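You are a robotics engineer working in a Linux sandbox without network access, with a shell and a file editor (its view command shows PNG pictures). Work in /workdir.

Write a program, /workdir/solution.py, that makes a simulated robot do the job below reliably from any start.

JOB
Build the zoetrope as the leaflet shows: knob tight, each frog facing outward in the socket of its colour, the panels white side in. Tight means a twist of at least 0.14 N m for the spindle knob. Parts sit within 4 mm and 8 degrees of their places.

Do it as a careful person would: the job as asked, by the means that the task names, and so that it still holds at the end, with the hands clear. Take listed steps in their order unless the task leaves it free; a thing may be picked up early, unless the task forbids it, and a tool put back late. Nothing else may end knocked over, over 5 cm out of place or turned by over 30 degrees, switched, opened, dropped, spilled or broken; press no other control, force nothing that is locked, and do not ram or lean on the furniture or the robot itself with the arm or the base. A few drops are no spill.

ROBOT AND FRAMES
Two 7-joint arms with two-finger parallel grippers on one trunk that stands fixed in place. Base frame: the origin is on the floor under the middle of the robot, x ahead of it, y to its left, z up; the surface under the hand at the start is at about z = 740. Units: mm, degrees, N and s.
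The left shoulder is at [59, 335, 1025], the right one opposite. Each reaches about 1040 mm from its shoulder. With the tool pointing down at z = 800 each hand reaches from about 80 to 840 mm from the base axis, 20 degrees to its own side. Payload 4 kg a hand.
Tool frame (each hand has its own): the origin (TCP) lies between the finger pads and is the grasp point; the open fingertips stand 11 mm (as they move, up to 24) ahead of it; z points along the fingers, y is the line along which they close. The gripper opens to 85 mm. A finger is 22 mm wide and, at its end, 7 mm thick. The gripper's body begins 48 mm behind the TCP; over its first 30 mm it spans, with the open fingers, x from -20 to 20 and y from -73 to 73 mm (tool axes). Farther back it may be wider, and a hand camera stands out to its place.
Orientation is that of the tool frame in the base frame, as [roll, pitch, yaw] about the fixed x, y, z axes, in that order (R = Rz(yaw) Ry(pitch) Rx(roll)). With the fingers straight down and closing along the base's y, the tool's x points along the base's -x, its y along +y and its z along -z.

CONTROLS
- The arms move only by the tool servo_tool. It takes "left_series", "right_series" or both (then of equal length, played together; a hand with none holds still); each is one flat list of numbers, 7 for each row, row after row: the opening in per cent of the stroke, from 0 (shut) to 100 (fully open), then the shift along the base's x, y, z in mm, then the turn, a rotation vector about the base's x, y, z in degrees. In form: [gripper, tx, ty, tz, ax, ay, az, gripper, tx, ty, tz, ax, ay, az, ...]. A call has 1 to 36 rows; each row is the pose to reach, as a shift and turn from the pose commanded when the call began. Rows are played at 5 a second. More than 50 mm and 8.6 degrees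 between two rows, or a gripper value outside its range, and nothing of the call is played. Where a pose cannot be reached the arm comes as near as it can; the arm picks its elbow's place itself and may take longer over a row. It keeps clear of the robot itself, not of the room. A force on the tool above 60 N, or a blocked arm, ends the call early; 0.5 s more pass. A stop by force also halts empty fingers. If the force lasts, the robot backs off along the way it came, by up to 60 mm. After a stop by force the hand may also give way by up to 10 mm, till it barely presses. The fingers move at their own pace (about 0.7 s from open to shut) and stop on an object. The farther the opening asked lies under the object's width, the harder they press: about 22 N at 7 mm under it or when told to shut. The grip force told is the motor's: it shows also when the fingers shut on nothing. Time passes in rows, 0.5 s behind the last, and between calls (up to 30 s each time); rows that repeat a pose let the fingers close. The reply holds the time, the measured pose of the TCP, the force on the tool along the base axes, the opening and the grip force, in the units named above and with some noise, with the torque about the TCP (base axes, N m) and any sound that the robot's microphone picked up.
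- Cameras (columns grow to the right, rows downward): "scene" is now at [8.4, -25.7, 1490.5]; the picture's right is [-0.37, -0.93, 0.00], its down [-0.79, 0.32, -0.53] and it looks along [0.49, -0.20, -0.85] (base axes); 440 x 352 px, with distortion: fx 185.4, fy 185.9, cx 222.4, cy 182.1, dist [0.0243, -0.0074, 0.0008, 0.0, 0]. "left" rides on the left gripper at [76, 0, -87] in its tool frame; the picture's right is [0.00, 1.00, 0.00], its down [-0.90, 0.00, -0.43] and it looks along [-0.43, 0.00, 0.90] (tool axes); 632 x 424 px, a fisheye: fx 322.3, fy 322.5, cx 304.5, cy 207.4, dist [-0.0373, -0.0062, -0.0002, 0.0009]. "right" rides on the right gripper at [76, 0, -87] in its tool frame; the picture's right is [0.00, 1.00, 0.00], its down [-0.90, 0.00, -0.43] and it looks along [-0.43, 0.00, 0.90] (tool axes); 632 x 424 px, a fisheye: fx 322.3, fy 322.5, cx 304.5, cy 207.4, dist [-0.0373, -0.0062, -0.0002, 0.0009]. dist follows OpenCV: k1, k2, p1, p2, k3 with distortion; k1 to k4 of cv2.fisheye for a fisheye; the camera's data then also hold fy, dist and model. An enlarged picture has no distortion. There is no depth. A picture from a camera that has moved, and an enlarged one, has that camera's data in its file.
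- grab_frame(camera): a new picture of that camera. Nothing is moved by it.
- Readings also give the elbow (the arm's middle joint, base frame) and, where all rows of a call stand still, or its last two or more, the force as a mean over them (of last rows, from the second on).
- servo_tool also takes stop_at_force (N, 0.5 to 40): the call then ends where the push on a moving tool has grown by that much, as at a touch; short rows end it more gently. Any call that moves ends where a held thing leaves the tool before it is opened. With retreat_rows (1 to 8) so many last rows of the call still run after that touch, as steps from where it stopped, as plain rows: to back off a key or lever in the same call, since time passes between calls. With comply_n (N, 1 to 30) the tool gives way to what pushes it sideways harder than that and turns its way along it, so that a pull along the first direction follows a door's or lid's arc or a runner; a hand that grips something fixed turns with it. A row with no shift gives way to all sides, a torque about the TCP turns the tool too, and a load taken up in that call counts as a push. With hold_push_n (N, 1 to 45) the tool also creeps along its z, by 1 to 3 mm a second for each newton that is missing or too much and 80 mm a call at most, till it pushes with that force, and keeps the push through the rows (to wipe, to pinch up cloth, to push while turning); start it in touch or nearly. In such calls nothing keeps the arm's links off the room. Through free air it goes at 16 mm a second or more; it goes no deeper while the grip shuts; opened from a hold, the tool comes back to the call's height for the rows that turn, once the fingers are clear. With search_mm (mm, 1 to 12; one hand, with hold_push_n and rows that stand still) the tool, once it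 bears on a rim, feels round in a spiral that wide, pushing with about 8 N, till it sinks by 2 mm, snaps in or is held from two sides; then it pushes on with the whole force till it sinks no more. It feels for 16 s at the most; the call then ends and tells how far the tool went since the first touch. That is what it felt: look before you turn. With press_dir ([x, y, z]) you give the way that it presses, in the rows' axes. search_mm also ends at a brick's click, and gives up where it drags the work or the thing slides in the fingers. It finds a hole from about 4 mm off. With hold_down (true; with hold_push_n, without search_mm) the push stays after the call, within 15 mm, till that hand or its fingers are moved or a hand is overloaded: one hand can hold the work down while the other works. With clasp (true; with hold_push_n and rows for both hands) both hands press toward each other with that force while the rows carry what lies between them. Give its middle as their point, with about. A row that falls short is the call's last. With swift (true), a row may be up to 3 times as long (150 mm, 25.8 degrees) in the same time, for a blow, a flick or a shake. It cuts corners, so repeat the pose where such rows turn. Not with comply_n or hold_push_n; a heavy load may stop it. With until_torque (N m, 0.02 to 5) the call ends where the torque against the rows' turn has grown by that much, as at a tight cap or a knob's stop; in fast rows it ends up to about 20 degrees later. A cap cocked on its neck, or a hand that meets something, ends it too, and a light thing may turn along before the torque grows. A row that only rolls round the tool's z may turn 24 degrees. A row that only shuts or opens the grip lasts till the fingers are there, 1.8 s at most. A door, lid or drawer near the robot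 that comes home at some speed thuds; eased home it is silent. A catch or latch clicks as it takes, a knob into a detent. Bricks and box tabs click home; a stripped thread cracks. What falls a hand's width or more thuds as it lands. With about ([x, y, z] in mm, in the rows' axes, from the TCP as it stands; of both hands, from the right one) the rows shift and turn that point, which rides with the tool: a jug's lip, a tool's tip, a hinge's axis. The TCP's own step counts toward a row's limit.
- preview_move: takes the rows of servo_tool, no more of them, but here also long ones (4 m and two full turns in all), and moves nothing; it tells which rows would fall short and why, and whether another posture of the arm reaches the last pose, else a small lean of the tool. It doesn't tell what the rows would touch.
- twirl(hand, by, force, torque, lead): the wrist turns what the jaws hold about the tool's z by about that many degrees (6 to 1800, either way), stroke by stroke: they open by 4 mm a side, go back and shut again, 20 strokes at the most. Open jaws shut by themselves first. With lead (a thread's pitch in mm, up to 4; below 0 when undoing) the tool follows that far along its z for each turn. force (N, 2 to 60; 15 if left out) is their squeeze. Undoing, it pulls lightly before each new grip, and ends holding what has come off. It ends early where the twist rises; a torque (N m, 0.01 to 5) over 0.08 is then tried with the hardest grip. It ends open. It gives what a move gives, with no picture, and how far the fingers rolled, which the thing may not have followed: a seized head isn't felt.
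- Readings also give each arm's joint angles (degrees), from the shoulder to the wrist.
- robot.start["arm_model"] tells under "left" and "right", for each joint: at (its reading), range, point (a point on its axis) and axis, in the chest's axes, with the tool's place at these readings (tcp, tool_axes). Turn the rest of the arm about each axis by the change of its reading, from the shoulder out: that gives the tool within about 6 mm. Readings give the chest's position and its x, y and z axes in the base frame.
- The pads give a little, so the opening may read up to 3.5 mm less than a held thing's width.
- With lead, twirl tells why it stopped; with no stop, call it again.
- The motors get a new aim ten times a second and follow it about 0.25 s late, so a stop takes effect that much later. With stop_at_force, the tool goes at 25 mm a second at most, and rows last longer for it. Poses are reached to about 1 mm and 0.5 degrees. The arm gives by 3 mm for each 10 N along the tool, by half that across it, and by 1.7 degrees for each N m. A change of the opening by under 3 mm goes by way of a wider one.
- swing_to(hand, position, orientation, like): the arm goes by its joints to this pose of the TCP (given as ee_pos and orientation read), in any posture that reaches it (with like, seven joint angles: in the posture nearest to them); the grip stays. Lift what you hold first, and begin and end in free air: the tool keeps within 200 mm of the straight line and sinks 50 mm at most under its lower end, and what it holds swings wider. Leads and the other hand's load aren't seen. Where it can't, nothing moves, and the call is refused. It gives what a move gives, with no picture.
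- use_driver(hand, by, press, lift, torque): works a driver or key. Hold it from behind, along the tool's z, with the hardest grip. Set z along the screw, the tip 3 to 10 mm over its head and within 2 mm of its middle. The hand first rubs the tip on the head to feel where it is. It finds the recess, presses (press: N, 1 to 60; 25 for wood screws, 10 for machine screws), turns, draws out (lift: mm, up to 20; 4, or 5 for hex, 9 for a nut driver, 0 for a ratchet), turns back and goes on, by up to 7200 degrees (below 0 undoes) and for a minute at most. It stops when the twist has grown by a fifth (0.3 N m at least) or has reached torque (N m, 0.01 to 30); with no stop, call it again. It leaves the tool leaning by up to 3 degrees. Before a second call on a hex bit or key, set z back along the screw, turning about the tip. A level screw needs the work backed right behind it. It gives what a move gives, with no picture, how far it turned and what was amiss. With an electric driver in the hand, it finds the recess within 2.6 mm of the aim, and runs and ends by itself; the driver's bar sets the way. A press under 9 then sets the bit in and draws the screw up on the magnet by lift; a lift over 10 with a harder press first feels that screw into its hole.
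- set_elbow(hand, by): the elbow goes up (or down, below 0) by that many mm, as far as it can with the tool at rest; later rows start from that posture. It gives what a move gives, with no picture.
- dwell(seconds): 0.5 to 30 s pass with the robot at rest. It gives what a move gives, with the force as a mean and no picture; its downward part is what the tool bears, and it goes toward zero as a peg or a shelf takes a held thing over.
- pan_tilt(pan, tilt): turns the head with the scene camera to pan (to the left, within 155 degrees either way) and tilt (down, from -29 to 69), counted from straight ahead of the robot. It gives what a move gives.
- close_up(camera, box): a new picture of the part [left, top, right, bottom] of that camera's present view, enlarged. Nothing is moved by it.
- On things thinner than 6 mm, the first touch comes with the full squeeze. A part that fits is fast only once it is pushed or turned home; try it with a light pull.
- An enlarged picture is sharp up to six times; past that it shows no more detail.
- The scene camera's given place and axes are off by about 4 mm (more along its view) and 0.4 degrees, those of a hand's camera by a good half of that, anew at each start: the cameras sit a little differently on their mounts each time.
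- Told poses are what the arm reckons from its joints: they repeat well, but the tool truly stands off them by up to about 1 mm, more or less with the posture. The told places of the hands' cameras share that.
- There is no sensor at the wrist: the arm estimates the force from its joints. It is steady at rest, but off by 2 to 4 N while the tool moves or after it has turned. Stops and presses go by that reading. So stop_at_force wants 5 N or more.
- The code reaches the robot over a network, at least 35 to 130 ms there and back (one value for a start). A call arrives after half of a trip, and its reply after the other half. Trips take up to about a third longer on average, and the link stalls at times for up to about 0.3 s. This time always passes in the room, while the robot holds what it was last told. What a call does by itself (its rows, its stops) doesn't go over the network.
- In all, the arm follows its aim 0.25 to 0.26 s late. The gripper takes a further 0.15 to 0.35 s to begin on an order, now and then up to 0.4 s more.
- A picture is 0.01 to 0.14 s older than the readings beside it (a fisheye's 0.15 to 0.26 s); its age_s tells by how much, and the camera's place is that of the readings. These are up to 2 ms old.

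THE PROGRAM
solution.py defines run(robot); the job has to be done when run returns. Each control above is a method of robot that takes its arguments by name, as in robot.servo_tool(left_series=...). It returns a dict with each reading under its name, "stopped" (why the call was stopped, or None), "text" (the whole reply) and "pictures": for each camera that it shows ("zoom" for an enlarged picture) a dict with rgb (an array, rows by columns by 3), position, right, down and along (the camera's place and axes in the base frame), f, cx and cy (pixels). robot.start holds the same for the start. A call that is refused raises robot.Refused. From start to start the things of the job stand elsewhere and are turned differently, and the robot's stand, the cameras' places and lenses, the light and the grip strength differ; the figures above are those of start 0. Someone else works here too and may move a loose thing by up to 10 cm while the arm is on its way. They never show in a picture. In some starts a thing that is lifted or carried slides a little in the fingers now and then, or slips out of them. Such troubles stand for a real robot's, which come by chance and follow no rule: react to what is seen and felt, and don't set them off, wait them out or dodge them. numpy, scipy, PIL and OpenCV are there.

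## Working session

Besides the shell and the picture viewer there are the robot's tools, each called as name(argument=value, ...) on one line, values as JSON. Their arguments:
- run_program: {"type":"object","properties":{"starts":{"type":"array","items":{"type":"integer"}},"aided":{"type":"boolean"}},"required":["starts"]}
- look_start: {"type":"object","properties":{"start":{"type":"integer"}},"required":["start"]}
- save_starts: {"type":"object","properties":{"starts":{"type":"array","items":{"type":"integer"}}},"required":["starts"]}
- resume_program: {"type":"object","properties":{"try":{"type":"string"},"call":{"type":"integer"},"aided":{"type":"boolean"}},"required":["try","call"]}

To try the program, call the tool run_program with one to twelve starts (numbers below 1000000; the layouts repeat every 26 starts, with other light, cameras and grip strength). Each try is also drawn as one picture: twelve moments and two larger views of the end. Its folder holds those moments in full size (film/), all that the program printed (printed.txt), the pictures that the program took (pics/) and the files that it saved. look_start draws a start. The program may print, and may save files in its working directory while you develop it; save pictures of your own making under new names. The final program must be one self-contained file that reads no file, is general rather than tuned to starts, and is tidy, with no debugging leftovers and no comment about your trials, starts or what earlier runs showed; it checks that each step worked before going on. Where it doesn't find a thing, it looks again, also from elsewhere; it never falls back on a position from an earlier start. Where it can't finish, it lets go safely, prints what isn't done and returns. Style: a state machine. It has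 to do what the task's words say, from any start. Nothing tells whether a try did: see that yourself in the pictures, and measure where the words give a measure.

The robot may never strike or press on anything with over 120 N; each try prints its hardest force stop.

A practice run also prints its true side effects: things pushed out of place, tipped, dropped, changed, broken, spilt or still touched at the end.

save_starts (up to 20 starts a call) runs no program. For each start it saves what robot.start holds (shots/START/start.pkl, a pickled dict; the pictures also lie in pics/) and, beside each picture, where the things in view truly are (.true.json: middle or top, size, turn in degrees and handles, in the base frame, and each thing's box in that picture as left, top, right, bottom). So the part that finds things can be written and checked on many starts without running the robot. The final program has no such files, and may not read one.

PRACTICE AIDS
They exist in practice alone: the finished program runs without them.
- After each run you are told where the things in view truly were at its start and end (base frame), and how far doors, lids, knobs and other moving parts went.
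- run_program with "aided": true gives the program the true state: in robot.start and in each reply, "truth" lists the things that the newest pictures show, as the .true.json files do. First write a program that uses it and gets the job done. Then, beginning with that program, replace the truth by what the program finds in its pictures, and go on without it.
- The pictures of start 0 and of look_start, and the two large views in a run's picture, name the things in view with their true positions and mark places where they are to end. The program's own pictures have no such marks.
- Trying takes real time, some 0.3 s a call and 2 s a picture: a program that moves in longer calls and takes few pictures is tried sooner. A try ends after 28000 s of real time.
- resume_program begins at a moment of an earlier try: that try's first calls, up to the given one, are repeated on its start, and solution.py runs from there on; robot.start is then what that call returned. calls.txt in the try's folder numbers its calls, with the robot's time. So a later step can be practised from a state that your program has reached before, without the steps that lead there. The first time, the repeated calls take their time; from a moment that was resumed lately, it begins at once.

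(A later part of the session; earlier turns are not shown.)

run_program(starts=[90,91,92,93,94,95,96,97,98,99,100,101], aided=true)

```text
start 90: the program ran to its end; ended at 2228 s after 1093 calls; force stops 0; side effects: none; picture: runs/025_start90/film.png
truly, at the start (base frame, mm): zoetrope foot middle [585.0, -85.0, 781.0], turned -106.0 degrees; zoetrope platter middle [532.0, -429.0, 771.0], turned 59.0 degrees; hopping frog middle [735.0, 364.0, 761.0], turned 32.0 degrees; drum panel middle [422.0, 310.0, 801.0], turned -90.0 degrees; hopping frog middle [449.0, 403.0, 767.0], turned 60.0 degrees; drum panel middle [460.0, 310.0, 801.0], turned -90.0 degrees; hopping frog middle [431.0, 50.0, 773.0], turned -96.0 degrees; drum panel middle [498.0, 310.0, 801.0], turned -90.0 degrees; hopping frog middle [731.0, 273.0, 777.0], turned -116.0 degrees; drum panel middle [536.0, 310.0, 801.0], turned -90.0 degrees; hopping frog middle [546.0, 80.0, 779.0], turned -174.0 degrees; drum panel middle [574.0, 310.0, 801.0], turned -90.0 degrees; hopping frog middle [560.0, 407.0, 776.0], turned 125.0 degrees; drum panel middle [612.0, 310.0, 801.0], turned -90.0 degrees; hopping frog middle [726.0, 183.0, 770.0], turned 99.0 degrees; drum panel middle [650.0, 310.0, 801.0], turned -90.0 degrees
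truly, at the end (base frame, mm): zoetrope foot middle [588.0, -86.0, 781.0], turned -108.0 degrees; zoetrope platter middle [588.0, -86.0, 792.0], turned 14.0 degrees; hopping frog middle [601.0, -121.0, 795.0], turned 51.0 degrees; drum panel middle [540.0, 73.0, 767.0], turned -171.0 degrees; hopping frog middle [637.0, -100.0, 796.0], turned 8.0 degrees; drum panel middle [460.0, 312.0, 801.0], turned -90.0 degrees; hopping frog middle [652.0, -70.0, 811.0], turned 103.0 degrees; drum panel middle [496.0, 316.0, 804.0], turned -90.0 degrees; hopping frog middle [622.0, -26.0, 816.0], turned 149.0 degrees; drum panel middle [536.0, 320.0, 807.0], turned -90.0 degrees; hopping frog middle [572.0, -22.0, 817.0], turned -166.0 degrees; drum panel middle [563.0, 17.0, 828.0], turned -166.0 degrees; hopping frog middle [532.0, -52.0, 814.0], turned -121.0 degrees; drum panel middle [445.0, -19.0, 742.0], turned 149.0 degrees; hopping frog middle [525.0, -101.0, 808.0], turned -76.0 degrees; drum panel middle [650.0, 312.0, 801.0], turned -90.0 degrees
11 fitted carr:knob loca:knob loca:knob carr:blue loca:green carr:p5 take:p5 take:p5 take:p5 carr:p6 loca:p6 carr:p7 carr:p7 carr:p7 carr:p4 carr:p4 carr:p4 carr:p3 carr:p3 carr:p3 carr:p1 offe:p1 offe:p1 set_:p1 offe:p1 offe:p1 offe:p1 set_:p1 offe:p1 offe:p1 offe:p1 set_:p1 set_:p1 set_:p1 set_:p1

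start 91: the program ran to its end; ended at 2507 s after 1289 calls; force stops 0; side effects: none; picture: runs/025_start91/film.png
truly, at the start (base frame, mm): zoetrope foot middle [562.0, -22.0, 781.0], turned -85.0 degrees; zoetrope platter middle [583.0, -345.0, 771.0], turned -90.0 degrees; hopping frog middle [461.0, 160.0, 772.0], turned -179.0 degrees; drum panel middle [422.0, 360.0, 801.0], turned -90.0 degrees; hopping frog middle [722.0, 403.0, 767.0], turned -178.0 degrees; drum panel middle [460.0, 360.0, 801.0], turned -90.0 degrees; hopping frog middle [682.0, -152.0, 773.0], turned 79.0 degrees; drum panel middle [498.0, 360.0, 801.0], turned -90.0 degrees; hopping frog middle [372.0, 424.0, 777.0], turned 107.0 degrees; drum panel middle [536.0, 360.0, 801.0], turned -90.0 degrees; hopping frog middle [430.0, -20.0, 779.0], turned 118.0 degrees; drum panel middle [574.0, 360.0, 801.0], turned -90.0 degrees; hopping frog middle [607.0, 115.0, 776.0], turned -147.0 degrees; drum panel middle [612.0, 360.0, 801.0], turned -90.0 degrees; hopping frog middle [394.0, 81.0, 770.0], turned -106.0 degrees; drum panel middle [650.0, 360.0, 801.0], turned -90.0 degrees
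truly, at the end (base frame, mm): zoetrope foot middle [562.0, -22.0, 781.0], turned -86.0 degrees; zoetrope platter middle [562.0, -23.0, 792.0], turned 137.0 degrees; hopping frog middle [608.0, 25.0, 799.0], turned 137.0 degrees; drum panel middle [490.0, -100.0, 828.0], turned -43.0 degrees; hopping frog middle [560.0, 44.0, 805.0], turned -178.0 degrees; drum panel middle [455.0, -26.0, 828.0], turned -88.0 degrees; hopping frog middle [514.0, 23.0, 811.0], turned -133.0 degrees; drum panel middle [485.0, 50.0, 828.0], turned -133.0 degrees; hopping frog middle [496.0, -25.0, 815.0], turned -88.0 degrees; drum panel middle [640.0, -95.0, 828.0], turned 47.0 degrees; hopping frog middle [57.0, -174.0, 57.0], turned 108.0 degrees; drum panel middle [635.0, 55.0, 828.0], turned 137.0 degrees; hopping frog middle [564.0, -88.0, 814.0], turned 1.0 degrees; drum panel middle [559.0, 83.0, 828.0], turned -178.0 degrees; hopping frog middle [610.0, -67.0, 808.0], turned 47.0 degrees; drum panel middle [668.0, -19.0, 828.0], turned 92.0 degrees
17 fitted carr:knob carr:pink loca:teal sear:teal sear:teal sear:teal sear:teal spin:pink spin:pink carr:p7 pick:p2 loca:p2 loca:p2 carr:p1 take:p1 take:p1

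start 92: the program ran to its end; ended at 2712 s after 1336 calls; force stops 0; side effects: none; picture: runs/025_start92/film.png
truly, at the start (base frame, mm): zoetrope foot middle [544.0, -105.0, 781.0], turned -163.0 degrees; zoetrope platter middle [458.0, -462.0, 771.0], turned 162.0 degrees; hopping frog middle [723.0, 265.0, 761.0], turned -79.0 degrees; drum panel middle [378.0, 322.0, 801.0], turned -91.0 degrees; hopping frog middle [321.0, -25.0, 767.0], turned -37.0 degrees; drum panel middle [416.0, 322.0, 801.0], turned -91.0 degrees; hopping frog middle [726.0, 323.0, 773.0], turned -104.0 degrees; drum panel middle [454.0, 321.0, 801.0], turned -91.0 degrees; hopping frog middle [338.0, 297.0, 777.0], turned -99.0 degrees; drum panel middle [492.0, 321.0, 801.0], turned -91.0 degrees; hopping frog middle [472.0, 241.0, 790.0], turned 123.0 degrees; drum panel middle [530.0, 320.0, 801.0], turned -91.0 degrees; hopping frog middle [636.0, 142.0, 787.0], turned -28.0 degrees; drum panel middle [568.0, 320.0, 801.0], turned -91.0 degrees; hopping frog middle [382.0, -215.0, 770.0], turned 99.0 degrees; drum panel middle [606.0, 319.0, 801.0], turned -91.0 degrees
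truly, at the end (base frame, mm): zoetrope foot middle [544.0, -105.0, 781.0], turned -163.0 degrees; zoetrope platter middle [545.0, -105.0, 792.0], turned 76.0 degrees; hopping frog middle [609.0, -121.0, 799.0], turned 76.0 degrees; drum panel middle [454.0, -160.0, 828.0], turned -59.0 degrees; hopping frog middle [602.0, -71.0, 805.0], turned 121.0 degrees; drum panel middle [416.0, 322.0, 801.0], turned -91.0 degrees; hopping frog middle [561.0, -41.0, 811.0], turned 166.0 degrees; drum panel middle [442.0, -80.0, 828.0], turned -104.0 degrees; hopping frog middle [510.0, -49.0, 815.0], turned -149.0 degrees; drum panel middle [600.0, -197.0, 828.0], turned 31.0 degrees; hopping frog middle [481.0, -89.0, 817.0], turned -104.0 degrees; drum panel middle [649.0, -131.0, 828.0], turned 76.0 degrees; hopping frog middle [489.0, -139.0, 814.0], turned -59.0 degrees; drum panel middle [490.0, -14.0, 828.0], turned -149.0 degrees; hopping frog middle [529.0, -168.0, 808.0], turned -14.0 degrees; drum panel middle [570.0, -2.0, 828.0], turned 166.0 degrees
17 fitted carr:pink carr:p6 carr:p3 offe:p3 offe:p3 loca:p3 spin:p2 spin:p2 spin:p2 spin:p2 spin:p2 spin:p2 spin:p2 spin:p2 spin:p2 spin:p2 spin:p2 spin:p2 loca:purple loca:teal loca:p6 take:p6

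start 93: the program ran to its end; ended at 2059 s after 1075 calls; force stops 0; side effects: none; picture: runs/025_start93/film.png
truly, at the start (base frame, mm): zoetrope foot middle [591.0, -201.0, 781.0], turned -54.0 degrees; zoetrope platter middle [534.0, -654.0, 771.0], turned -99.0 degrees; hopping frog middle [774.0, 84.0, 761.0], turned -147.0 degrees; drum panel middle [422.0, 160.0, 801.0], turned -90.0 degrees; hopping frog middle [717.0, 56.0, 767.0], turned -135.0 degrees; drum panel middle [460.0, 160.0, 801.0], turned -90.0 degrees; hopping frog middle [509.0, 88.0, 784.0], turned 124.0 degrees; drum panel middle [498.0, 160.0, 801.0], turned -90.0 degrees; hopping frog middle [428.0, -176.0, 777.0], turned -64.0 degrees; drum panel middle [536.0, 160.0, 801.0], turned -90.0 degrees; hopping frog middle [405.0, -308.0, 779.0], turned 32.0 degrees; drum panel middle [574.0, 160.0, 801.0], turned -90.0 degrees; hopping frog middle [487.0, 256.0, 776.0], turned -168.0 degrees; drum panel middle [612.0, 160.0, 801.0], turned -90.0 degrees; hopping frog middle [392.0, -54.0, 770.0], turned 144.0 degrees; drum panel middle [650.0, 160.0, 801.0], turned -90.0 degrees
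truly, at the end (base frame, mm): zoetrope foot middle [590.0, -203.0, 781.0], turned -54.0 degrees; zoetrope platter middle [590.0, -203.0, 792.0], turned 46.0 degrees; hopping frog middle [638.0, -246.0, 801.0], turned 46.0 degrees; drum panel middle [513.0, -132.0, 830.0], turned -134.0 degrees; hopping frog middle [657.0, -201.0, 805.0], turned 91.0 degrees; drum panel middle [667.0, -273.0, 831.0], turned 46.0 degrees; hopping frog middle [636.0, -152.0, 811.0], turned 136.0 degrees; drum panel middle [540.0, -33.0, 761.0], turned 177.0 degrees; hopping frog middle [589.0, -134.0, 815.0], turned -179.0 degrees; drum panel middle [536.0, 160.0, 801.0], turned -90.0 degrees; hopping frog middle [542.0, -153.0, 818.0], turned -134.0 degrees; drum panel middle [574.0, 160.0, 801.0], turned -90.0 degrees; hopping frog middle [525.0, -206.0, 814.0], turned -89.0 degrees; drum panel middle [612.0, 160.0, 801.0], turned -90.0 degrees; hopping frog middle [545.0, -245.0, 811.0], turned -43.0 degrees; drum panel middle [650.0, 160.0, 801.0], turned -90.0 degrees
12 fitted carr:platter set_:platter carr:pink sear:pink sear:pink sear:pink sear:pink carr:orange loca:blue carr:p3 offe:p3 offe:p3 loca:p3 carr:p1 offe:p3 offe:p3 offe:p3 set_:p3 offe:p3 offe:p3 offe:p3 set_:p3 set_:p3 set_:p3

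start 94: the program ran to its end; ended at 2175 s after 1133 calls; force stops 0; side effects: none; picture: runs/025_start94/film.png
truly, at the start (base frame, mm): zoetrope foot middle [331.0, -235.0, 781.0], turned -165.0 degrees; zoetrope platter middle [356.0, -657.0, 771.0], turned -68.0 degrees; hopping frog middle [461.0, 256.0, 761.0], turned 75.0 degrees; drum panel middle [272.0, 160.0, 801.0], turned -90.0 degrees; hopping frog middle [312.0, -81.0, 767.0], turned 161.0 degrees; drum panel middle [310.0, 160.0, 801.0], turned -90.0 degrees; hopping frog middle [580.0, 208.0, 773.0], turned 32.0 degrees; drum panel middle [348.0, 160.0, 801.0], turned -90.0 degrees; hopping frog middle [256.0, 40.0, 788.0], turned -15.0 degrees; drum panel middle [386.0, 160.0, 801.0], turned -90.0 degrees; hopping frog middle [579.0, 75.0, 779.0], turned 128.0 degrees; drum panel middle [424.0, 160.0, 801.0], turned -90.0 degrees; hopping frog middle [494.0, 38.0, 787.0], turned 61.0 degrees; drum panel middle [462.0, 160.0, 801.0], turned -90.0 degrees; hopping frog middle [511.0, -122.0, 770.0], turned 157.0 degrees; drum panel middle [500.0, 160.0, 801.0], turned -90.0 degrees
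truly, at the end (base frame, mm): zoetrope foot middle [331.0, -235.0, 781.0], turned -165.0 degrees; zoetrope platter middle [331.0, -235.0, 792.0], turned -136.0 degrees; hopping frog middle [285.0, -188.0, 799.0], turned -136.0 degrees; drum panel middle [262.0, -316.0, 832.0], turned -154.0 degrees; hopping frog middle [264.0, -234.0, 805.0], turned -91.0 degrees; drum panel middle [332.0, -127.0, 828.0], turned 179.0 degrees; hopping frog middle [283.0, -282.0, 811.0], turned -46.0 degrees; drum panel middle [407.0, -160.0, 828.0], turned 134.0 degrees; hopping frog middle [330.0, -301.0, 815.0], turned -1.0 degrees; drum panel middle [437.0, -236.0, 828.0], turned 90.0 degrees; hopping frog middle [377.0, -282.0, 817.0], turned 44.0 degrees; drum panel middle [405.0, -311.0, 828.0], turned 44.0 degrees; hopping frog middle [396.0, -235.0, 814.0], turned 89.0 degrees; drum panel middle [257.0, -159.0, 828.0], turned -136.0 degrees; hopping frog middle [377.0, -190.0, 808.0], turned 134.0 degrees; drum panel middle [330.0, -341.0, 828.0], turned -1.0 degrees
18 fitted carr:yellow carr:blue inse:teal inse:teal inse:teal loca:teal carr:p2 carr:p1 rele:p1 pick:p1 pick:p1 pick:p1

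start 95: the program ran to its end; ended at 2220 s after 1148 calls; force stops 0; side effects: none; picture: runs/025_start95/film.png
truly, at the start (base frame, mm): zoetrope foot middle [367.0, -98.0, 781.0], turned -178.0 degrees; zoetrope platter middle [434.0, -348.0, 771.0], turned 176.0 degrees; hopping frog middle [626.0, 186.0, 761.0], turned -40.0 degrees; drum panel middle [322.0, 310.0, 801.0], turned -90.0 degrees; hopping frog middle [465.0, 181.0, 778.0], turned 176.0 degrees; drum panel middle [360.0, 310.0, 801.0], turned -90.0 degrees; hopping frog middle [319.0, 217.0, 784.0], turned 42.0 degrees; drum panel middle [398.0, 310.0, 801.0], turned -90.0 degrees; hopping frog middle [532.0, 73.0, 777.0], turned -78.0 degrees; drum panel middle [436.0, 310.0, 801.0], turned -90.0 degrees; hopping frog middle [274.0, 122.0, 779.0], turned 120.0 degrees; drum panel middle [474.0, 310.0, 801.0], turned -90.0 degrees; hopping frog middle [654.0, 339.0, 776.0], turned 111.0 degrees; drum panel middle [512.0, 310.0, 801.0], turned -90.0 degrees; hopping frog middle [448.0, 56.0, 770.0], turned 51.0 degrees; drum panel middle [550.0, 310.0, 801.0], turned -90.0 degrees
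truly, at the end (base frame, mm): zoetrope foot middle [367.0, -98.0, 781.0], turned -178.0 degrees; zoetrope platter middle [367.0, -98.0, 792.0], turned 175.0 degrees; hopping frog middle [373.0, -32.0, 799.0], turned 175.0 degrees; drum panel middle [448.0, -29.0, 828.0], turned 130.0 degrees; hopping frog middle [324.0, -47.0, 805.0], turned -140.0 degrees; drum panel middle [435.0, -179.0, 828.0], turned 40.0 degrees; hopping frog middle [301.0, -92.0, 811.0], turned -96.0 degrees; drum panel middle [286.0, -166.0, 828.0], turned -50.0 degrees; hopping frog middle [316.0, -140.0, 815.0], turned -51.0 degrees; drum panel middle [472.0, -107.0, 828.0], turned 85.0 degrees; hopping frog middle [361.0, -164.0, 817.0], turned -5.0 degrees; drum panel middle [377.0, 8.0, 828.0], turned 175.0 degrees; hopping frog middle [409.0, -148.0, 814.0], turned 40.0 degrees; drum panel middle [299.0, -16.0, 828.0], turned -140.0 degrees; hopping frog middle [432.0, -104.0, 808.0], turned 85.0 degrees; drum panel middle [261.0, -88.0, 828.0], turned -95.0 degrees
18 fitted carr:knob carr:red loca:blue carr:p7 take:p7 carr:p4 carr:p3 offe:p3 take:p3 pick:p3 offe:p3 offe:p3 take:p3 take:p3

start 96: the program ran to its end; ended at 530 s after 298 calls; force stops 0; side effects: none; picture: runs/025_start96/film.png
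truly, at the start (base frame, mm): zoetrope foot middle [500.0, -118.0, 781.0], turned -13.0 degrees; zoetrope platter middle [432.0, -441.0, 771.0], turned -155.0 degrees; hopping frog middle [328.0, -4.0, 761.0], turned -26.0 degrees; drum panel middle [370.0, 317.0, 801.0], turned -90.0 degrees; hopping frog middle [613.0, 26.0, 767.0], turned 74.0 degrees; drum panel middle [408.0, 317.0, 801.0], turned -90.0 degrees; hopping frog middle [671.0, 185.0, 773.0], turned -65.0 degrees; drum panel middle [446.0, 317.0, 801.0], turned -90.0 degrees; hopping frog middle [338.0, 116.0, 777.0], turned 54.0 degrees; drum panel middle [484.0, 317.0, 801.0], turned -90.0 degrees; hopping frog middle [349.0, 392.0, 779.0], turned 142.0 degrees; drum panel middle [522.0, 318.0, 801.0], turned -90.0 degrees; hopping frog middle [549.0, -7.0, 761.0], turned 73.0 degrees; drum panel middle [560.0, 318.0, 801.0], turned -90.0 degrees; hopping frog middle [646.0, -64.0, 770.0], turned -56.0 degrees; drum panel middle [598.0, 318.0, 801.0], turned -90.0 degrees
truly, at the end (base frame, mm): zoetrope foot middle [500.0, -118.0, 781.0], turned -13.0 degrees; zoetrope platter middle [500.0, -118.0, 792.0], turned -157.0 degrees; hopping frog middle [328.0, -4.0, 761.0], turned -26.0 degrees; drum panel middle [370.0, 317.0, 801.0], turned -90.0 degrees; hopping frog middle [613.0, 26.0, 767.0], turned 74.0 degrees; drum panel middle [408.0, 317.0, 801.0], turned -90.0 degrees; hopping frog middle [671.0, 185.0, 773.0], turned -65.0 degrees; drum panel middle [446.0, 317.0, 801.0], turned -90.0 degrees; hopping frog middle [338.0, 116.0, 777.0], turned 54.0 degrees; drum panel middle [484.0, 317.0, 801.0], turned -90.0 degrees; hopping frog middle [349.0, 392.0, 779.0], turned 142.0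 degrees; drum panel middle [522.0, 318.0, 801.0], turned -90.0 degrees; hopping frog middle [405.0, 51.0, 761.0], turned 74.0 degrees; drum panel middle [560.0, 318.0, 801.0], turned -90.0 degrees; hopping frog middle [646.0, -64.0, 770.0], turned -56.0 degrees; drum panel middle [598.0, 318.0, 801.0], turned -90.0 degrees
1 fitted carr:knob loca:knob loca:knob pick:knob loca:knob loca:knob loca:knob pick:knob loca:knob loca:knob loca:knob pick:knob

start 97: the program ran to its end; ended at 2239 s after 1147 calls; force stops 0; side effects: none; picture: runs/025_start97/film.png
truly, at the start (base frame, mm): zoetrope foot middle [470.0, -88.0, 781.0], turned 180.0 degrees; zoetrope platter middle [461.0, -513.0, 771.0], turned -92.0 degrees; hopping frog middle [358.0, 57.0, 761.0], turned -93.0 degrees; drum panel middle [305.0, 325.0, 801.0], turned -88.0 degrees; hopping frog middle [290.0, 224.0, 778.0], turned 17.0 degrees; drum panel middle [343.0, 326.0, 801.0], turned -88.0 degrees; hopping frog middle [467.0, 402.0, 773.0], turned -84.0 degrees; drum panel middle [381.0, 327.0, 801.0], turned -88.0 degrees; hopping frog middle [454.0, 54.0, 777.0], turned -114.0 degrees; drum panel middle [419.0, 329.0, 801.0], turned -88.0 degrees; hopping frog middle [298.0, -155.0, 779.0], turned -75.0 degrees; drum panel middle [457.0, 330.0, 801.0], turned -88.0 degrees; hopping frog middle [503.0, 114.0, 787.0], turned -31.0 degrees; drum panel middle [495.0, 332.0, 801.0], turned -88.0 degrees; hopping frog middle [302.0, 47.0, 770.0], turned 167.0 degrees; drum panel middle [533.0, 333.0, 801.0], turned -88.0 degrees
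truly, at the end (base frame, mm): zoetrope foot middle [470.0, -88.0, 781.0], turned 180.0 degrees; zoetrope platter middle [470.0, -88.0, 792.0], turned -93.0 degrees; hopping frog middle [404.0, -84.0, 799.0], turned -93.0 degrees; drum panel middle [541.0, -167.0, 828.0], turned 42.0 degrees; hopping frog middle [420.0, -133.0, 805.0], turned -48.0 degrees; drum panel middle [464.0, -194.0, 828.0], turned -3.0 degrees; hopping frog middle [466.0, -155.0, 811.0], turned -3.0 degrees; drum panel middle [549.0, -17.0, 828.0], turned 132.0 degrees; hopping frog middle [514.0, -137.0, 815.0], turned 42.0 degrees; drum panel middle [399.0, -9.0, 828.0], turned -138.0 degrees; hopping frog middle [536.0, -91.0, 817.0], turned 87.0 degrees; drum panel middle [364.0, -82.0, 828.0], turned -93.0 degrees; hopping frog middle [519.0, -44.0, 814.0], turned 132.0 degrees; drum panel middle [391.0, -159.0, 828.0], turned -48.0 degrees; hopping frog middle [473.0, -23.0, 808.0], turned 177.0 degrees; drum panel middle [576.0, -93.0, 828.0], turned 87.0 degrees
18 fitted carr:platter carr:blue rele:pink loca:pink pick:pink loca:purple carr:p7 carr:p2

start 98: the program ran to its end; ended at 2364 s after 1118 calls; force stops 0; side effects: none; picture: runs/025_start98/film.png
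truly, at the start (base frame, mm): zoetrope foot middle [428.0, -110.0, 781.0], turned -113.0 degrees; zoetrope platter middle [376.0, -506.0, 771.0], turned -162.0 degrees; hopping frog middle [211.0, 313.0, 761.0], turned -15.0 degrees; drum panel middle [251.0, 297.0, 801.0], turned -89.0 degrees; hopping frog middle [221.0, -62.0, 767.0], turned -74.0 degrees; drum panel middle [289.0, 298.0, 801.0], turned -89.0 degrees; hopping frog middle [386.0, 95.0, 784.0], turned -128.0 degrees; drum panel middle [327.0, 298.0, 801.0], turned -89.0 degrees; hopping frog middle [258.0, 3.0, 777.0], turned 146.0 degrees; drum panel middle [365.0, 299.0, 801.0], turned -89.0 degrees; hopping frog middle [601.0, 299.0, 779.0], turned 27.0 degrees; drum panel middle [403.0, 300.0, 801.0], turned -89.0 degrees; hopping frog middle [436.0, 176.0, 787.0], turned -14.0 degrees; drum panel middle [441.0, 300.0, 801.0], turned -89.0 degrees; hopping frog middle [249.0, 177.0, 781.0], turned 71.0 degrees; drum panel middle [479.0, 301.0, 801.0], turned -89.0 degrees
truly, at the end (base frame, mm): zoetrope foot middle [428.0, -110.0, 781.0], turned -114.0 degrees; zoetrope platter middle [428.0, -110.0, 792.0], turned -79.0 degrees; hopping frog middle [363.0, -122.0, 799.0], turned -79.0 degrees; drum panel middle [324.0, -130.0, 828.0], turned -79.0 degrees; hopping frog middle [390.0, -165.0, 805.0], turned -34.0 degrees; drum panel middle [517.0, -170.0, 828.0], turned 56.0 degrees; hopping frog middle [440.0, -175.0, 811.0], turned 11.0 degrees; drum panel middle [448.0, -214.0, 828.0], turned 11.0 degrees; hopping frog middle [483.0, -147.0, 815.0], turned 56.0 degrees; drum panel middle [368.0, -197.0, 828.0], turned -34.0 degrees; hopping frog middle [493.0, -98.0, 817.0],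 turned 101.0 degrees; drum panel middle [532.0, -90.0, 828.0], turned 101.0 degrees; hopping frog middle [465.0, -56.0, 814.0], turned 145.0 degrees; drum panel middle [488.0, -22.0, 828.0], turned 146.0 degrees; hopping frog middle [416.0, -46.0, 808.0], turned -169.0 degrees; drum panel middle [408.0, -6.0, 828.0], turned -169.0 degrees
18 fitted carr:teal carr:p4 take:p4 take:p4 inse:p4 carr:p2 loca:p2 loca:p2 loca:p2 loca:p2

start 99: the program ran to its end; ended at 1864 s after 986 calls; force stops 0; side effects: none; picture: runs/025_start99/film.png
truly, at the start (base frame, mm): zoetrope foot middle [445.0, -146.0, 781.0], turned 163.0 degrees; zoetrope platter middle [373.0, -499.0, 771.0], turned -157.0 degrees; hopping frog middle [225.0, 53.0, 761.0], turned 54.0 degrees; drum panel middle [272.0, 260.0, 801.0], turned -90.0 degrees; hopping frog middle [520.0, 5.0, 767.0], turned 101.0 degrees; drum panel middle [310.0, 260.0, 801.0], turned -90.0 degrees; hopping frog middle [618.0, 292.0, 773.0], turned -17.0 degrees; drum panel middle [348.0, 260.0, 801.0], turned -90.0 degrees; hopping frog middle [259.0, 177.0, 788.0], turned -104.0 degrees; drum panel middle [386.0, 260.0, 801.0], turned -90.0 degrees; hopping frog middle [294.0, -177.0, 779.0], turned -38.0 degrees; drum panel middle [424.0, 260.0, 801.0], turned -90.0 degrees; hopping frog middle [287.0, 13.0, 776.0], turned -117.0 degrees; drum panel middle [462.0, 260.0, 801.0], turned -90.0 degrees; hopping frog middle [433.0, 12.0, 770.0], turned 131.0 degrees; drum panel middle [500.0, 260.0, 801.0], turned -90.0 degrees
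truly, at the end (base frame, mm): zoetrope foot middle [444.0, -146.0, 781.0], turned 163.0 degrees; zoetrope platter middle [444.0, -147.0, 792.0], turned -85.0 degrees; hopping frog middle [379.0, -152.0, 799.0], turned -85.0 degrees; drum panel middle [525.0, -215.0, 828.0], turned 50.0 degrees; hopping frog middle [401.0, -197.0, 805.0], turned -41.0 degrees; drum panel middle [375.0, -227.0, 828.0], turned -40.0 degrees; hopping frog middle [450.0, -213.0, 811.0], turned 5.0 degrees; drum panel middle [339.0, -155.0, 828.0], turned -85.0 degrees; hopping frog middle [495.0, -190.0, 815.0], turned 50.0 degrees; drum panel middle [513.0, -66.0, 828.0], turned 140.0 degrees; hopping frog middle [510.0, -141.0, 817.0], turned 95.0 degrees; drum panel middle [363.0, -78.0, 828.0], turned -130.0 degrees; hopping frog middle [486.0, -97.0, 814.0], turned 140.0 degrees; drum panel middle [435.0, -41.0, 828.0], turned -175.0 degrees; hopping frog middle [439.0, -82.0, 808.0], turned -175.0 degrees; drum panel middle [453.0, -252.0, 828.0], turned 5.0 degrees
18 fitted carr:platter pick:pink loca:pink carr:green carr:p8 carr:p7 take:p8

start 100: the program ran to its end; ended at 3000 s after 1299 calls; force stops 0; side effects: none; picture: runs/025_start100/film.png
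truly, at the start (base frame, mm): zoetrope foot middle [553.0, -114.0, 781.0], turned -88.0 degrees; zoetrope platter middle [427.0, -450.0, 771.0], turned 115.0 degrees; hopping frog middle [341.0, 145.0, 761.0], turned -40.0 degrees; drum panel middle [372.0, 310.0, 801.0], turned -90.0 degrees; hopping frog middle [652.0, 28.0, 767.0], turned -167.0 degrees; drum panel middle [410.0, 310.0, 801.0], turned -90.0 degrees; hopping frog middle [727.0, 201.0, 773.0], turned 105.0 degrees; drum panel middle [448.0, 310.0, 801.0], turned -90.0 degrees; hopping frog middle [594.0, 100.0, 788.0], turned -35.0 degrees; drum panel middle [486.0, 310.0, 801.0], turned -90.0 degrees; hopping frog middle [403.0, 43.0, 779.0], turned -89.0 degrees; drum panel middle [524.0, 310.0, 801.0], turned -90.0 degrees; hopping frog middle [723.0, 337.0, 776.0], turned 91.0 degrees; drum panel middle [562.0, 310.0, 801.0], turned -90.0 degrees; hopping frog middle [327.0, 328.0, 770.0], turned -62.0 degrees; drum panel middle [600.0, 310.0, 801.0], turned -90.0 degrees
truly, at the end (base frame, mm): zoetrope foot middle [553.0, -114.0, 781.0], turned -88.0 degrees; zoetrope platter middle [553.0, -114.0, 792.0], turned 25.0 degrees; hopping frog middle [581.0, -173.0, 799.0], turned 25.0 degrees; drum panel middle [453.0, -78.0, 828.0], turned -110.0 degrees; hopping frog middle [616.0, -136.0, 805.0], turned 70.0 degrees; drum panel middle [495.0, -276.0, 753.0], turned 159.0 degrees; hopping frog middle [613.0, -85.0, 811.0], turned 115.0 degrees; drum panel middle [508.0, -18.0, 828.0], turned -155.0 degrees; hopping frog middle [575.0, -51.0, 815.0], turned 160.0 degrees; drum panel middle [589.0, -14.0, 828.0], turned 160.0 degrees; hopping frog middle [525.0, -54.0, 817.0], turned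 -155.0 degrees; drum panel middle [653.0, -149.0, 828.0], turned 70.0 degrees; hopping frog middle [492.0, -92.0, 814.0], turned -110.0 degrees; drum panel middle [457.0, -159.0, 828.0], turned -65.0 degrees; hopping frog middle [494.0, -141.0, 808.0], turned -65.0 degrees; drum panel middle [598.0, -209.0, 828.0], turned 25.0 degrees
17 fitted carr:blue loca:teal carr:p7 carr:p5 carr:p2 loca:p2 loca:p2 loca:p2 loca:p2 loca:p2 loca:p2 loca:p2 loca:p2 loca:p2 rele:p2 TIMEOUT

start 101: the program ran to its end; ended at 2167 s after 1083 calls; force stops 0; side effects: none; picture: runs/025_start101/film.png
truly, at the start (base frame, mm): zoetrope foot middle [402.0, -151.0, 781.0], turned -1.0 degrees; zoetrope platter middle [437.0, -527.0, 771.0], turned -88.0 degrees; hopping frog middle [416.0, -5.0, 761.0], turned 175.0 degrees; drum panel middle [276.0, 275.0, 801.0], turned -90.0 degrees; hopping frog middle [255.0, 83.0, 778.0], turned 69.0 degrees; drum panel middle [314.0, 275.0, 801.0], turned -90.0 degrees; hopping frog middle [374.0, -57.0, 758.0], turned -105.0 degrees; drum panel middle [352.0, 275.0, 801.0], turned -90.0 degrees; hopping frog middle [612.0, 293.0, 777.0], turned -175.0 degrees; drum panel middle [390.0, 275.0, 801.0], turned -90.0 degrees; hopping frog middle [277.0, -130.0, 779.0], turned 70.0 degrees; drum panel middle [428.0, 275.0, 801.0], turned -90.0 degrees; hopping frog middle [616.0, 164.0, 776.0], turned -148.0 degrees; drum panel middle [466.0, 275.0, 801.0], turned -90.0 degrees; hopping frog middle [413.0, 348.0, 770.0], turned 151.0 degrees; drum panel middle [504.0, 275.0, 801.0], turned -90.0 degrees
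truly, at the end (base frame, mm): zoetrope foot middle [402.0, -151.0, 781.0], turned -1.0 degrees; zoetrope platter middle [402.0, -150.0, 792.0], turned -84.0 degrees; hopping frog middle [336.0, -157.0, 799.0], turned -84.0 degrees; drum panel middle [335.0, -233.0, 828.0], turned -39.0 degrees; hopping frog middle [360.0, -202.0, 805.0], turned -39.0 degrees; drum panel middle [296.0, -161.0, 828.0], turned -84.0 degrees; hopping frog middle [409.0, -217.0, 811.0], turned 5.0 degrees; drum panel middle [413.0, -256.0, 828.0], turned 6.0 degrees; hopping frog middle [453.0, -192.0, 815.0], turned 51.0 degrees; drum panel middle [485.0, -218.0, 828.0], turned 51.0 degrees; hopping frog middle [468.0, -144.0, 817.0], turned 96.0 degrees; drum panel middle [507.0, -139.0, 828.0], turned 96.0 degrees; hopping frog middle [443.0, -100.0, 814.0], turned 141.0 degrees; drum panel middle [469.0, -68.0, 828.0], turned 141.0 degrees; hopping frog middle [395.0, -86.0, 808.0], turned -174.0 degrees; drum panel middle [320.0, -84.0, 828.0], turned -129.0 degrees
18 fitted pick:red loca:red carr:teal carr:p1 take:p1 take:p1 take:p1 carr:p4
```

```bash
cd /workdir; cp -r src backup/src_025; cat > tools/sb.sh <<'E'
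#!/bin/bash
# sb.sh RUN START : setbacks with their states
awk '/^==/{s=$2" "$3" "$4" "$5" "$6; for(i=7;i<=NF;i++) if($i ~ /^\[/){s=s" "$i" "$(i+1)" "$(i+2)" "$(i+4);break}} /^!!/{m=$0; sub(/^!! ([a-z_]+: )?/,"",m); sub(/in row.*hand\):/,"",m); sub(/; the commanded.*/,"",m); if(m!="dropped") print s" | "substr(m,1,85)}' /workdir/runs/$(printf %03d $1)_start$2/trace.txt | sed -E 's/ frog//g; s/\.[0-9]//g; s/the //g; s/ t[0-9]+ \[/ [/'
E
chmod +x tools/sb.sh; for s in 90 94 96; do echo "-- $s"; tools/sb.sh 25 $s; done
```

```text
-- 90
13 CARRY knob right [404 -219 741] t0 | test drop knob [584 -86 880] y-65 t179
17 LOCATE knob left [611 -137 794] t91 | knob is not where it was
20 LOCATE knob left [573 -64 789] t86 | knob is not where it was
69 CARRY blue left [559 406 740] t0 | test drop blue [568 -23 915] y104 t179
73 LOCATE green left [717 261 760] t93 | green is not where it was
123 CARRY panel 5 left [573 308 751] t0 | left arm stopped  held thing left tool
131 TAKE_OVER panel 5 left [539 99 899] t70 | panel 5 is not where it was
134 TAKE_OVER panel 5 left [539 99 900] t70 | panel 5 is not where it was
142 TAKE_OVER panel 5 right [538 171 970] t135 | left arm finds no way
153 CARRY panel 6 left [611 309 751] t0 | test drop panel 6 [501 33 952] y63 t179
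157 LOCATE panel 6 right [719 -342 772] t84 | panel 6 is not where it was
163 CARRY panel 7 left [650 308 751] t0 | left arm fell short by 8 mm and 1 degrees
165 CARRY panel 7 left [480 -19 848] t0 | left arm fell short by 8 mm and 1 degrees
167 CARRY panel 7 left [479 -20 849] t0 | left arm fell short by 7 mm and 1 degrees
174 CARRY panel 4 left [534 309 751] t0 | left arm fell short by 7 mm and 1 degrees
176 CARRY panel 4 left [479 -19 850] t0 | left arm fell short by 8 mm and 1 degrees
178 CARRY panel 4 left [479 -20 850] t0 | left arm fell short by 8 mm and 0 degrees
185 CARRY panel 3 left [496 309 751] t0 | left arm fell short by 8 mm and 0 degrees
187 CARRY panel 3 left [480 -19 850] t0 | left arm fell short by 8 mm and 0 degrees
189 CARRY panel 3 left [479 -19 849] t0 | left arm fell short by 8 mm and 0 degrees
196 CARRY panel 1 left [420 309 751] t0 | test drop panel 1 [465 65 953] y66 t179
203 OFFER panel 1 left [567 53 748] t87 | panel 1 was not made out in hand
205 OFFER panel 1 left [539 29 970] t135 | panel 1 was not made out in hand
207 SET_ASIDE panel 1 left [539 30 971] t135 | left arm finds no way
209 OFFER panel 1 left [540 29 971] t135 | panel 1 was not made out in hand
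211 OFFER panel 1 left [539 29 970] t135 | panel 1 was not made out in hand
213 OFFER panel 1 left [540 28 971] t134 | panel 1 was not made out in hand
215 SET_ASIDE panel 1 left [540 28 971] t134 | left arm finds no way
217 OFFER panel 1 left [539 29 970] t134 | panel 1 was not made out in hand
219 OFFER panel 1 left [540 29 970] t135 | panel 1 was not made out in hand
221 OFFER panel 1 left [540 29 971] t135 | panel 1 was not made out in hand
223 SET_ASIDE panel 1 left [540 29 969] t134 | left arm finds no way
225 SET_ASIDE panel 1 left [540 29 970] t134 | left arm finds no way
227 SET_ASIDE panel 1 left [540 29 970] t134 | left arm finds no way
229 SET_ASIDE panel 1 left [540 29 970] t134 | left arm finds no way
231 FINISH panel 1 left [540 29 970] t134 | Not done: panel 1, panel 2, panel 3, panel 4, panel 6, panel 7, panel 8.
-- 94
56 CARRY yellow left [579 208 740] t0 | left arm stopped  held thing left tool
70 CARRY blue left [495 38 751] t0 | test drop blue [414 -185 916] y-8 t179
78 INSERT teal right [373 -284 802] t0 | teal has turned in fingers
81 INSERT teal right [373 -284 803] t0 | teal has turned in fingers
84 INSERT teal right [373 -284 802] t0 | teal has turned in fingers
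88 LOCATE teal right [406 -18 747] t0 | teal is not where it was
158 CARRY panel 2 right [310 159 751] t0 | test drop panel 2 [445 -14 953] y29 t179
183 CARRY panel 1 left [272 159 751] t0 | test drop panel 1 [317 -224 975] y-165 t168
194 RELEASE panel 1 left [252 -305 781] t0 | panel 1 is not seen in its seat
199 PICK panel 1 left [255 -305 779] t2 | panel 1 is not where it was
204 PICK panel 1 left [250 -313 772] t6 | panel 1 is not where it was
209 PICK panel 1 left [256 -304 779] t2 | panel 1 is not where it was
223 FINISH left t2165 w3592 | The zoetrope is built.
-- 96
18 CARRY knob left [332 -199 739] t0 | test drop knob [496 -124 881] y-60 t179
22 LOCATE knob right [472 -140 794] t87 | knob is not where it was
30 LOCATE knob right [381 -277 760] t92 | knob is not where it was
35 PICK knob right [383 -278 771] t92 | knob is not where it was
38 LOCATE knob right [383 -278 771] t92 | knob is not where it was
41 LOCATE knob right [372 -279 769] t70 | knob is not where it was
44 LOCATE knob right [378 -268 751] t0 | knob is not where it was
49 PICK knob right [379 -268 750] t0 | knob is not where it was
52 LOCATE knob right [379 -268 750] t0 | knob is not where it was
55 LOCATE knob right [379 -268 750] t0 | knob is not where it was
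58 LOCATE knob right [379 -268 750] t0 | knob is not where it was
64 PICK knob right [388 -280 767] t97 | knob is not where it was
69 FINISH right t520 w791 | Not done: knob, red, orange, yellow, green, teal, blue,
```

```bash
cd /workdir; ls; ls src tools backup; wc -l src/*; cat tools/final.sh tools/exp.sh tools/drop.py
```

```text
__pycache__
backup
pics
runs
shots
solution.py
src
start0
tools
backup:
src_016
src_019
src_020
src_021
src_023
src_024
src_025

src:
00_head.py
10_geometry.py
15_colour.py
20_robot.py
30_parts.py
40_vision.py
45_scene.py
50_plan.py
60_machine.py

tools:
base.py
c1.py
c2.py
c3.py
cal8.pkl
cal8f.pkl
collect.py
debug.py
drop.py
ed.py
exp.sh
f1.py
final.sh
fit1.py
fit2.py
fit3.py
fit4.py
fit5.py
fit6.py
fit7.py
g1.py
g2.py
h1.py
h2.py
h3.py
h4.py
h5.py
h6.py
h7.py
k1.py
k2.py
k3.py
k4.py
k5.py
k6.py
k7.py
k8.py
k9.py
kin.py
lastloc.py
lib.py
mont.py
moves.py
one.py
p1.py
p10.py
p11.py
p12.py
p2.py
p3.py
p4.py
p5.py
p6.py
p7.py
p8.py
p9.py
pics.py
replay.py
rerun.py
s1.py
s2.py
s3.py
sb.sh
sim.py
slides.py
st.sh
t1.py
t2.py
tq.sh
tr.sh
truth.py
v1.py
w1.py
w2.py
w3.py
w4.py
w5.py
x.py
    18 src/00_head.py
   459 src/10_geometry.py
    60 src/15_colour.py
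   245 src/20_robot.py
   364 src/30_parts.py
   391 src/40_vision.py
   265 src/45_scene.py
   302 src/50_plan.py
   581 src/60_machine.py
  2685 total
#!/bin/bash
cd /workdir; python3 - <<'P'
import glob
open('solution.py','w').write('\n\n\n'.join(open(f).read().strip('\n') for f in sorted(glob.glob('src/*.py')))+'\n')
P
python3 -m py_compile solution.py; wc -l solution.py
#!/bin/bash
# builds solution.py from src + tracing + the experiment on stdin
cd /workdir; (for f in src/*.py; do cat $f; echo; echo; done; cat tools/debug.py; cat) > solution.py; python3 -m py_compile solution.py
_TMAX=3000
_follow0=Arm.follow;_step0=_Builder.step;_D={}
def _step(b,state):
    if not _D:
        rng=np.random.default_rng(int(abs(b.rig.robot.start['left_ee_pos'][0]*10+b.rig.robot.start['right_ee_pos'][1]*1000)))
        _D.update(rng=rng,b=b,todo=_WHAT(rng))
        _log('drops',_D['todo'])
    _D['state']=state
    return _step0(b,state)
_Builder.step=_step
def _follow(a,rows,again=True):
    b=_D.get('b')
    if b and _D['state'] is State.CARRY and b.load(a) and b.part.name in _D['todo'] and len(rows)>9:
        _D['todo'].remove(b.part.name);k=int(_D['rng'].integers(1,len(rows)));o=a.opening
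        _follow0(a,rows[:k]);a.opening=a.width+6;a.play((rows[k:]+rows[-1:]*4)[:3]);a.grip(o)
        _log('!! test drop',b.part.name,_pp(a.pose));raise Setback('dropped')
    return _follow0(a,rows,again)
Arm.follow=_follow
def _WHAT(rng): return [['platter','knob','none','none'][rng.integers(4)]]+[COLOURS[i]+' frog' for i in rng.permutation(8)[:1]]+['panel %d'%(i+1) for i in rng.permutation(8)[:2]]
```

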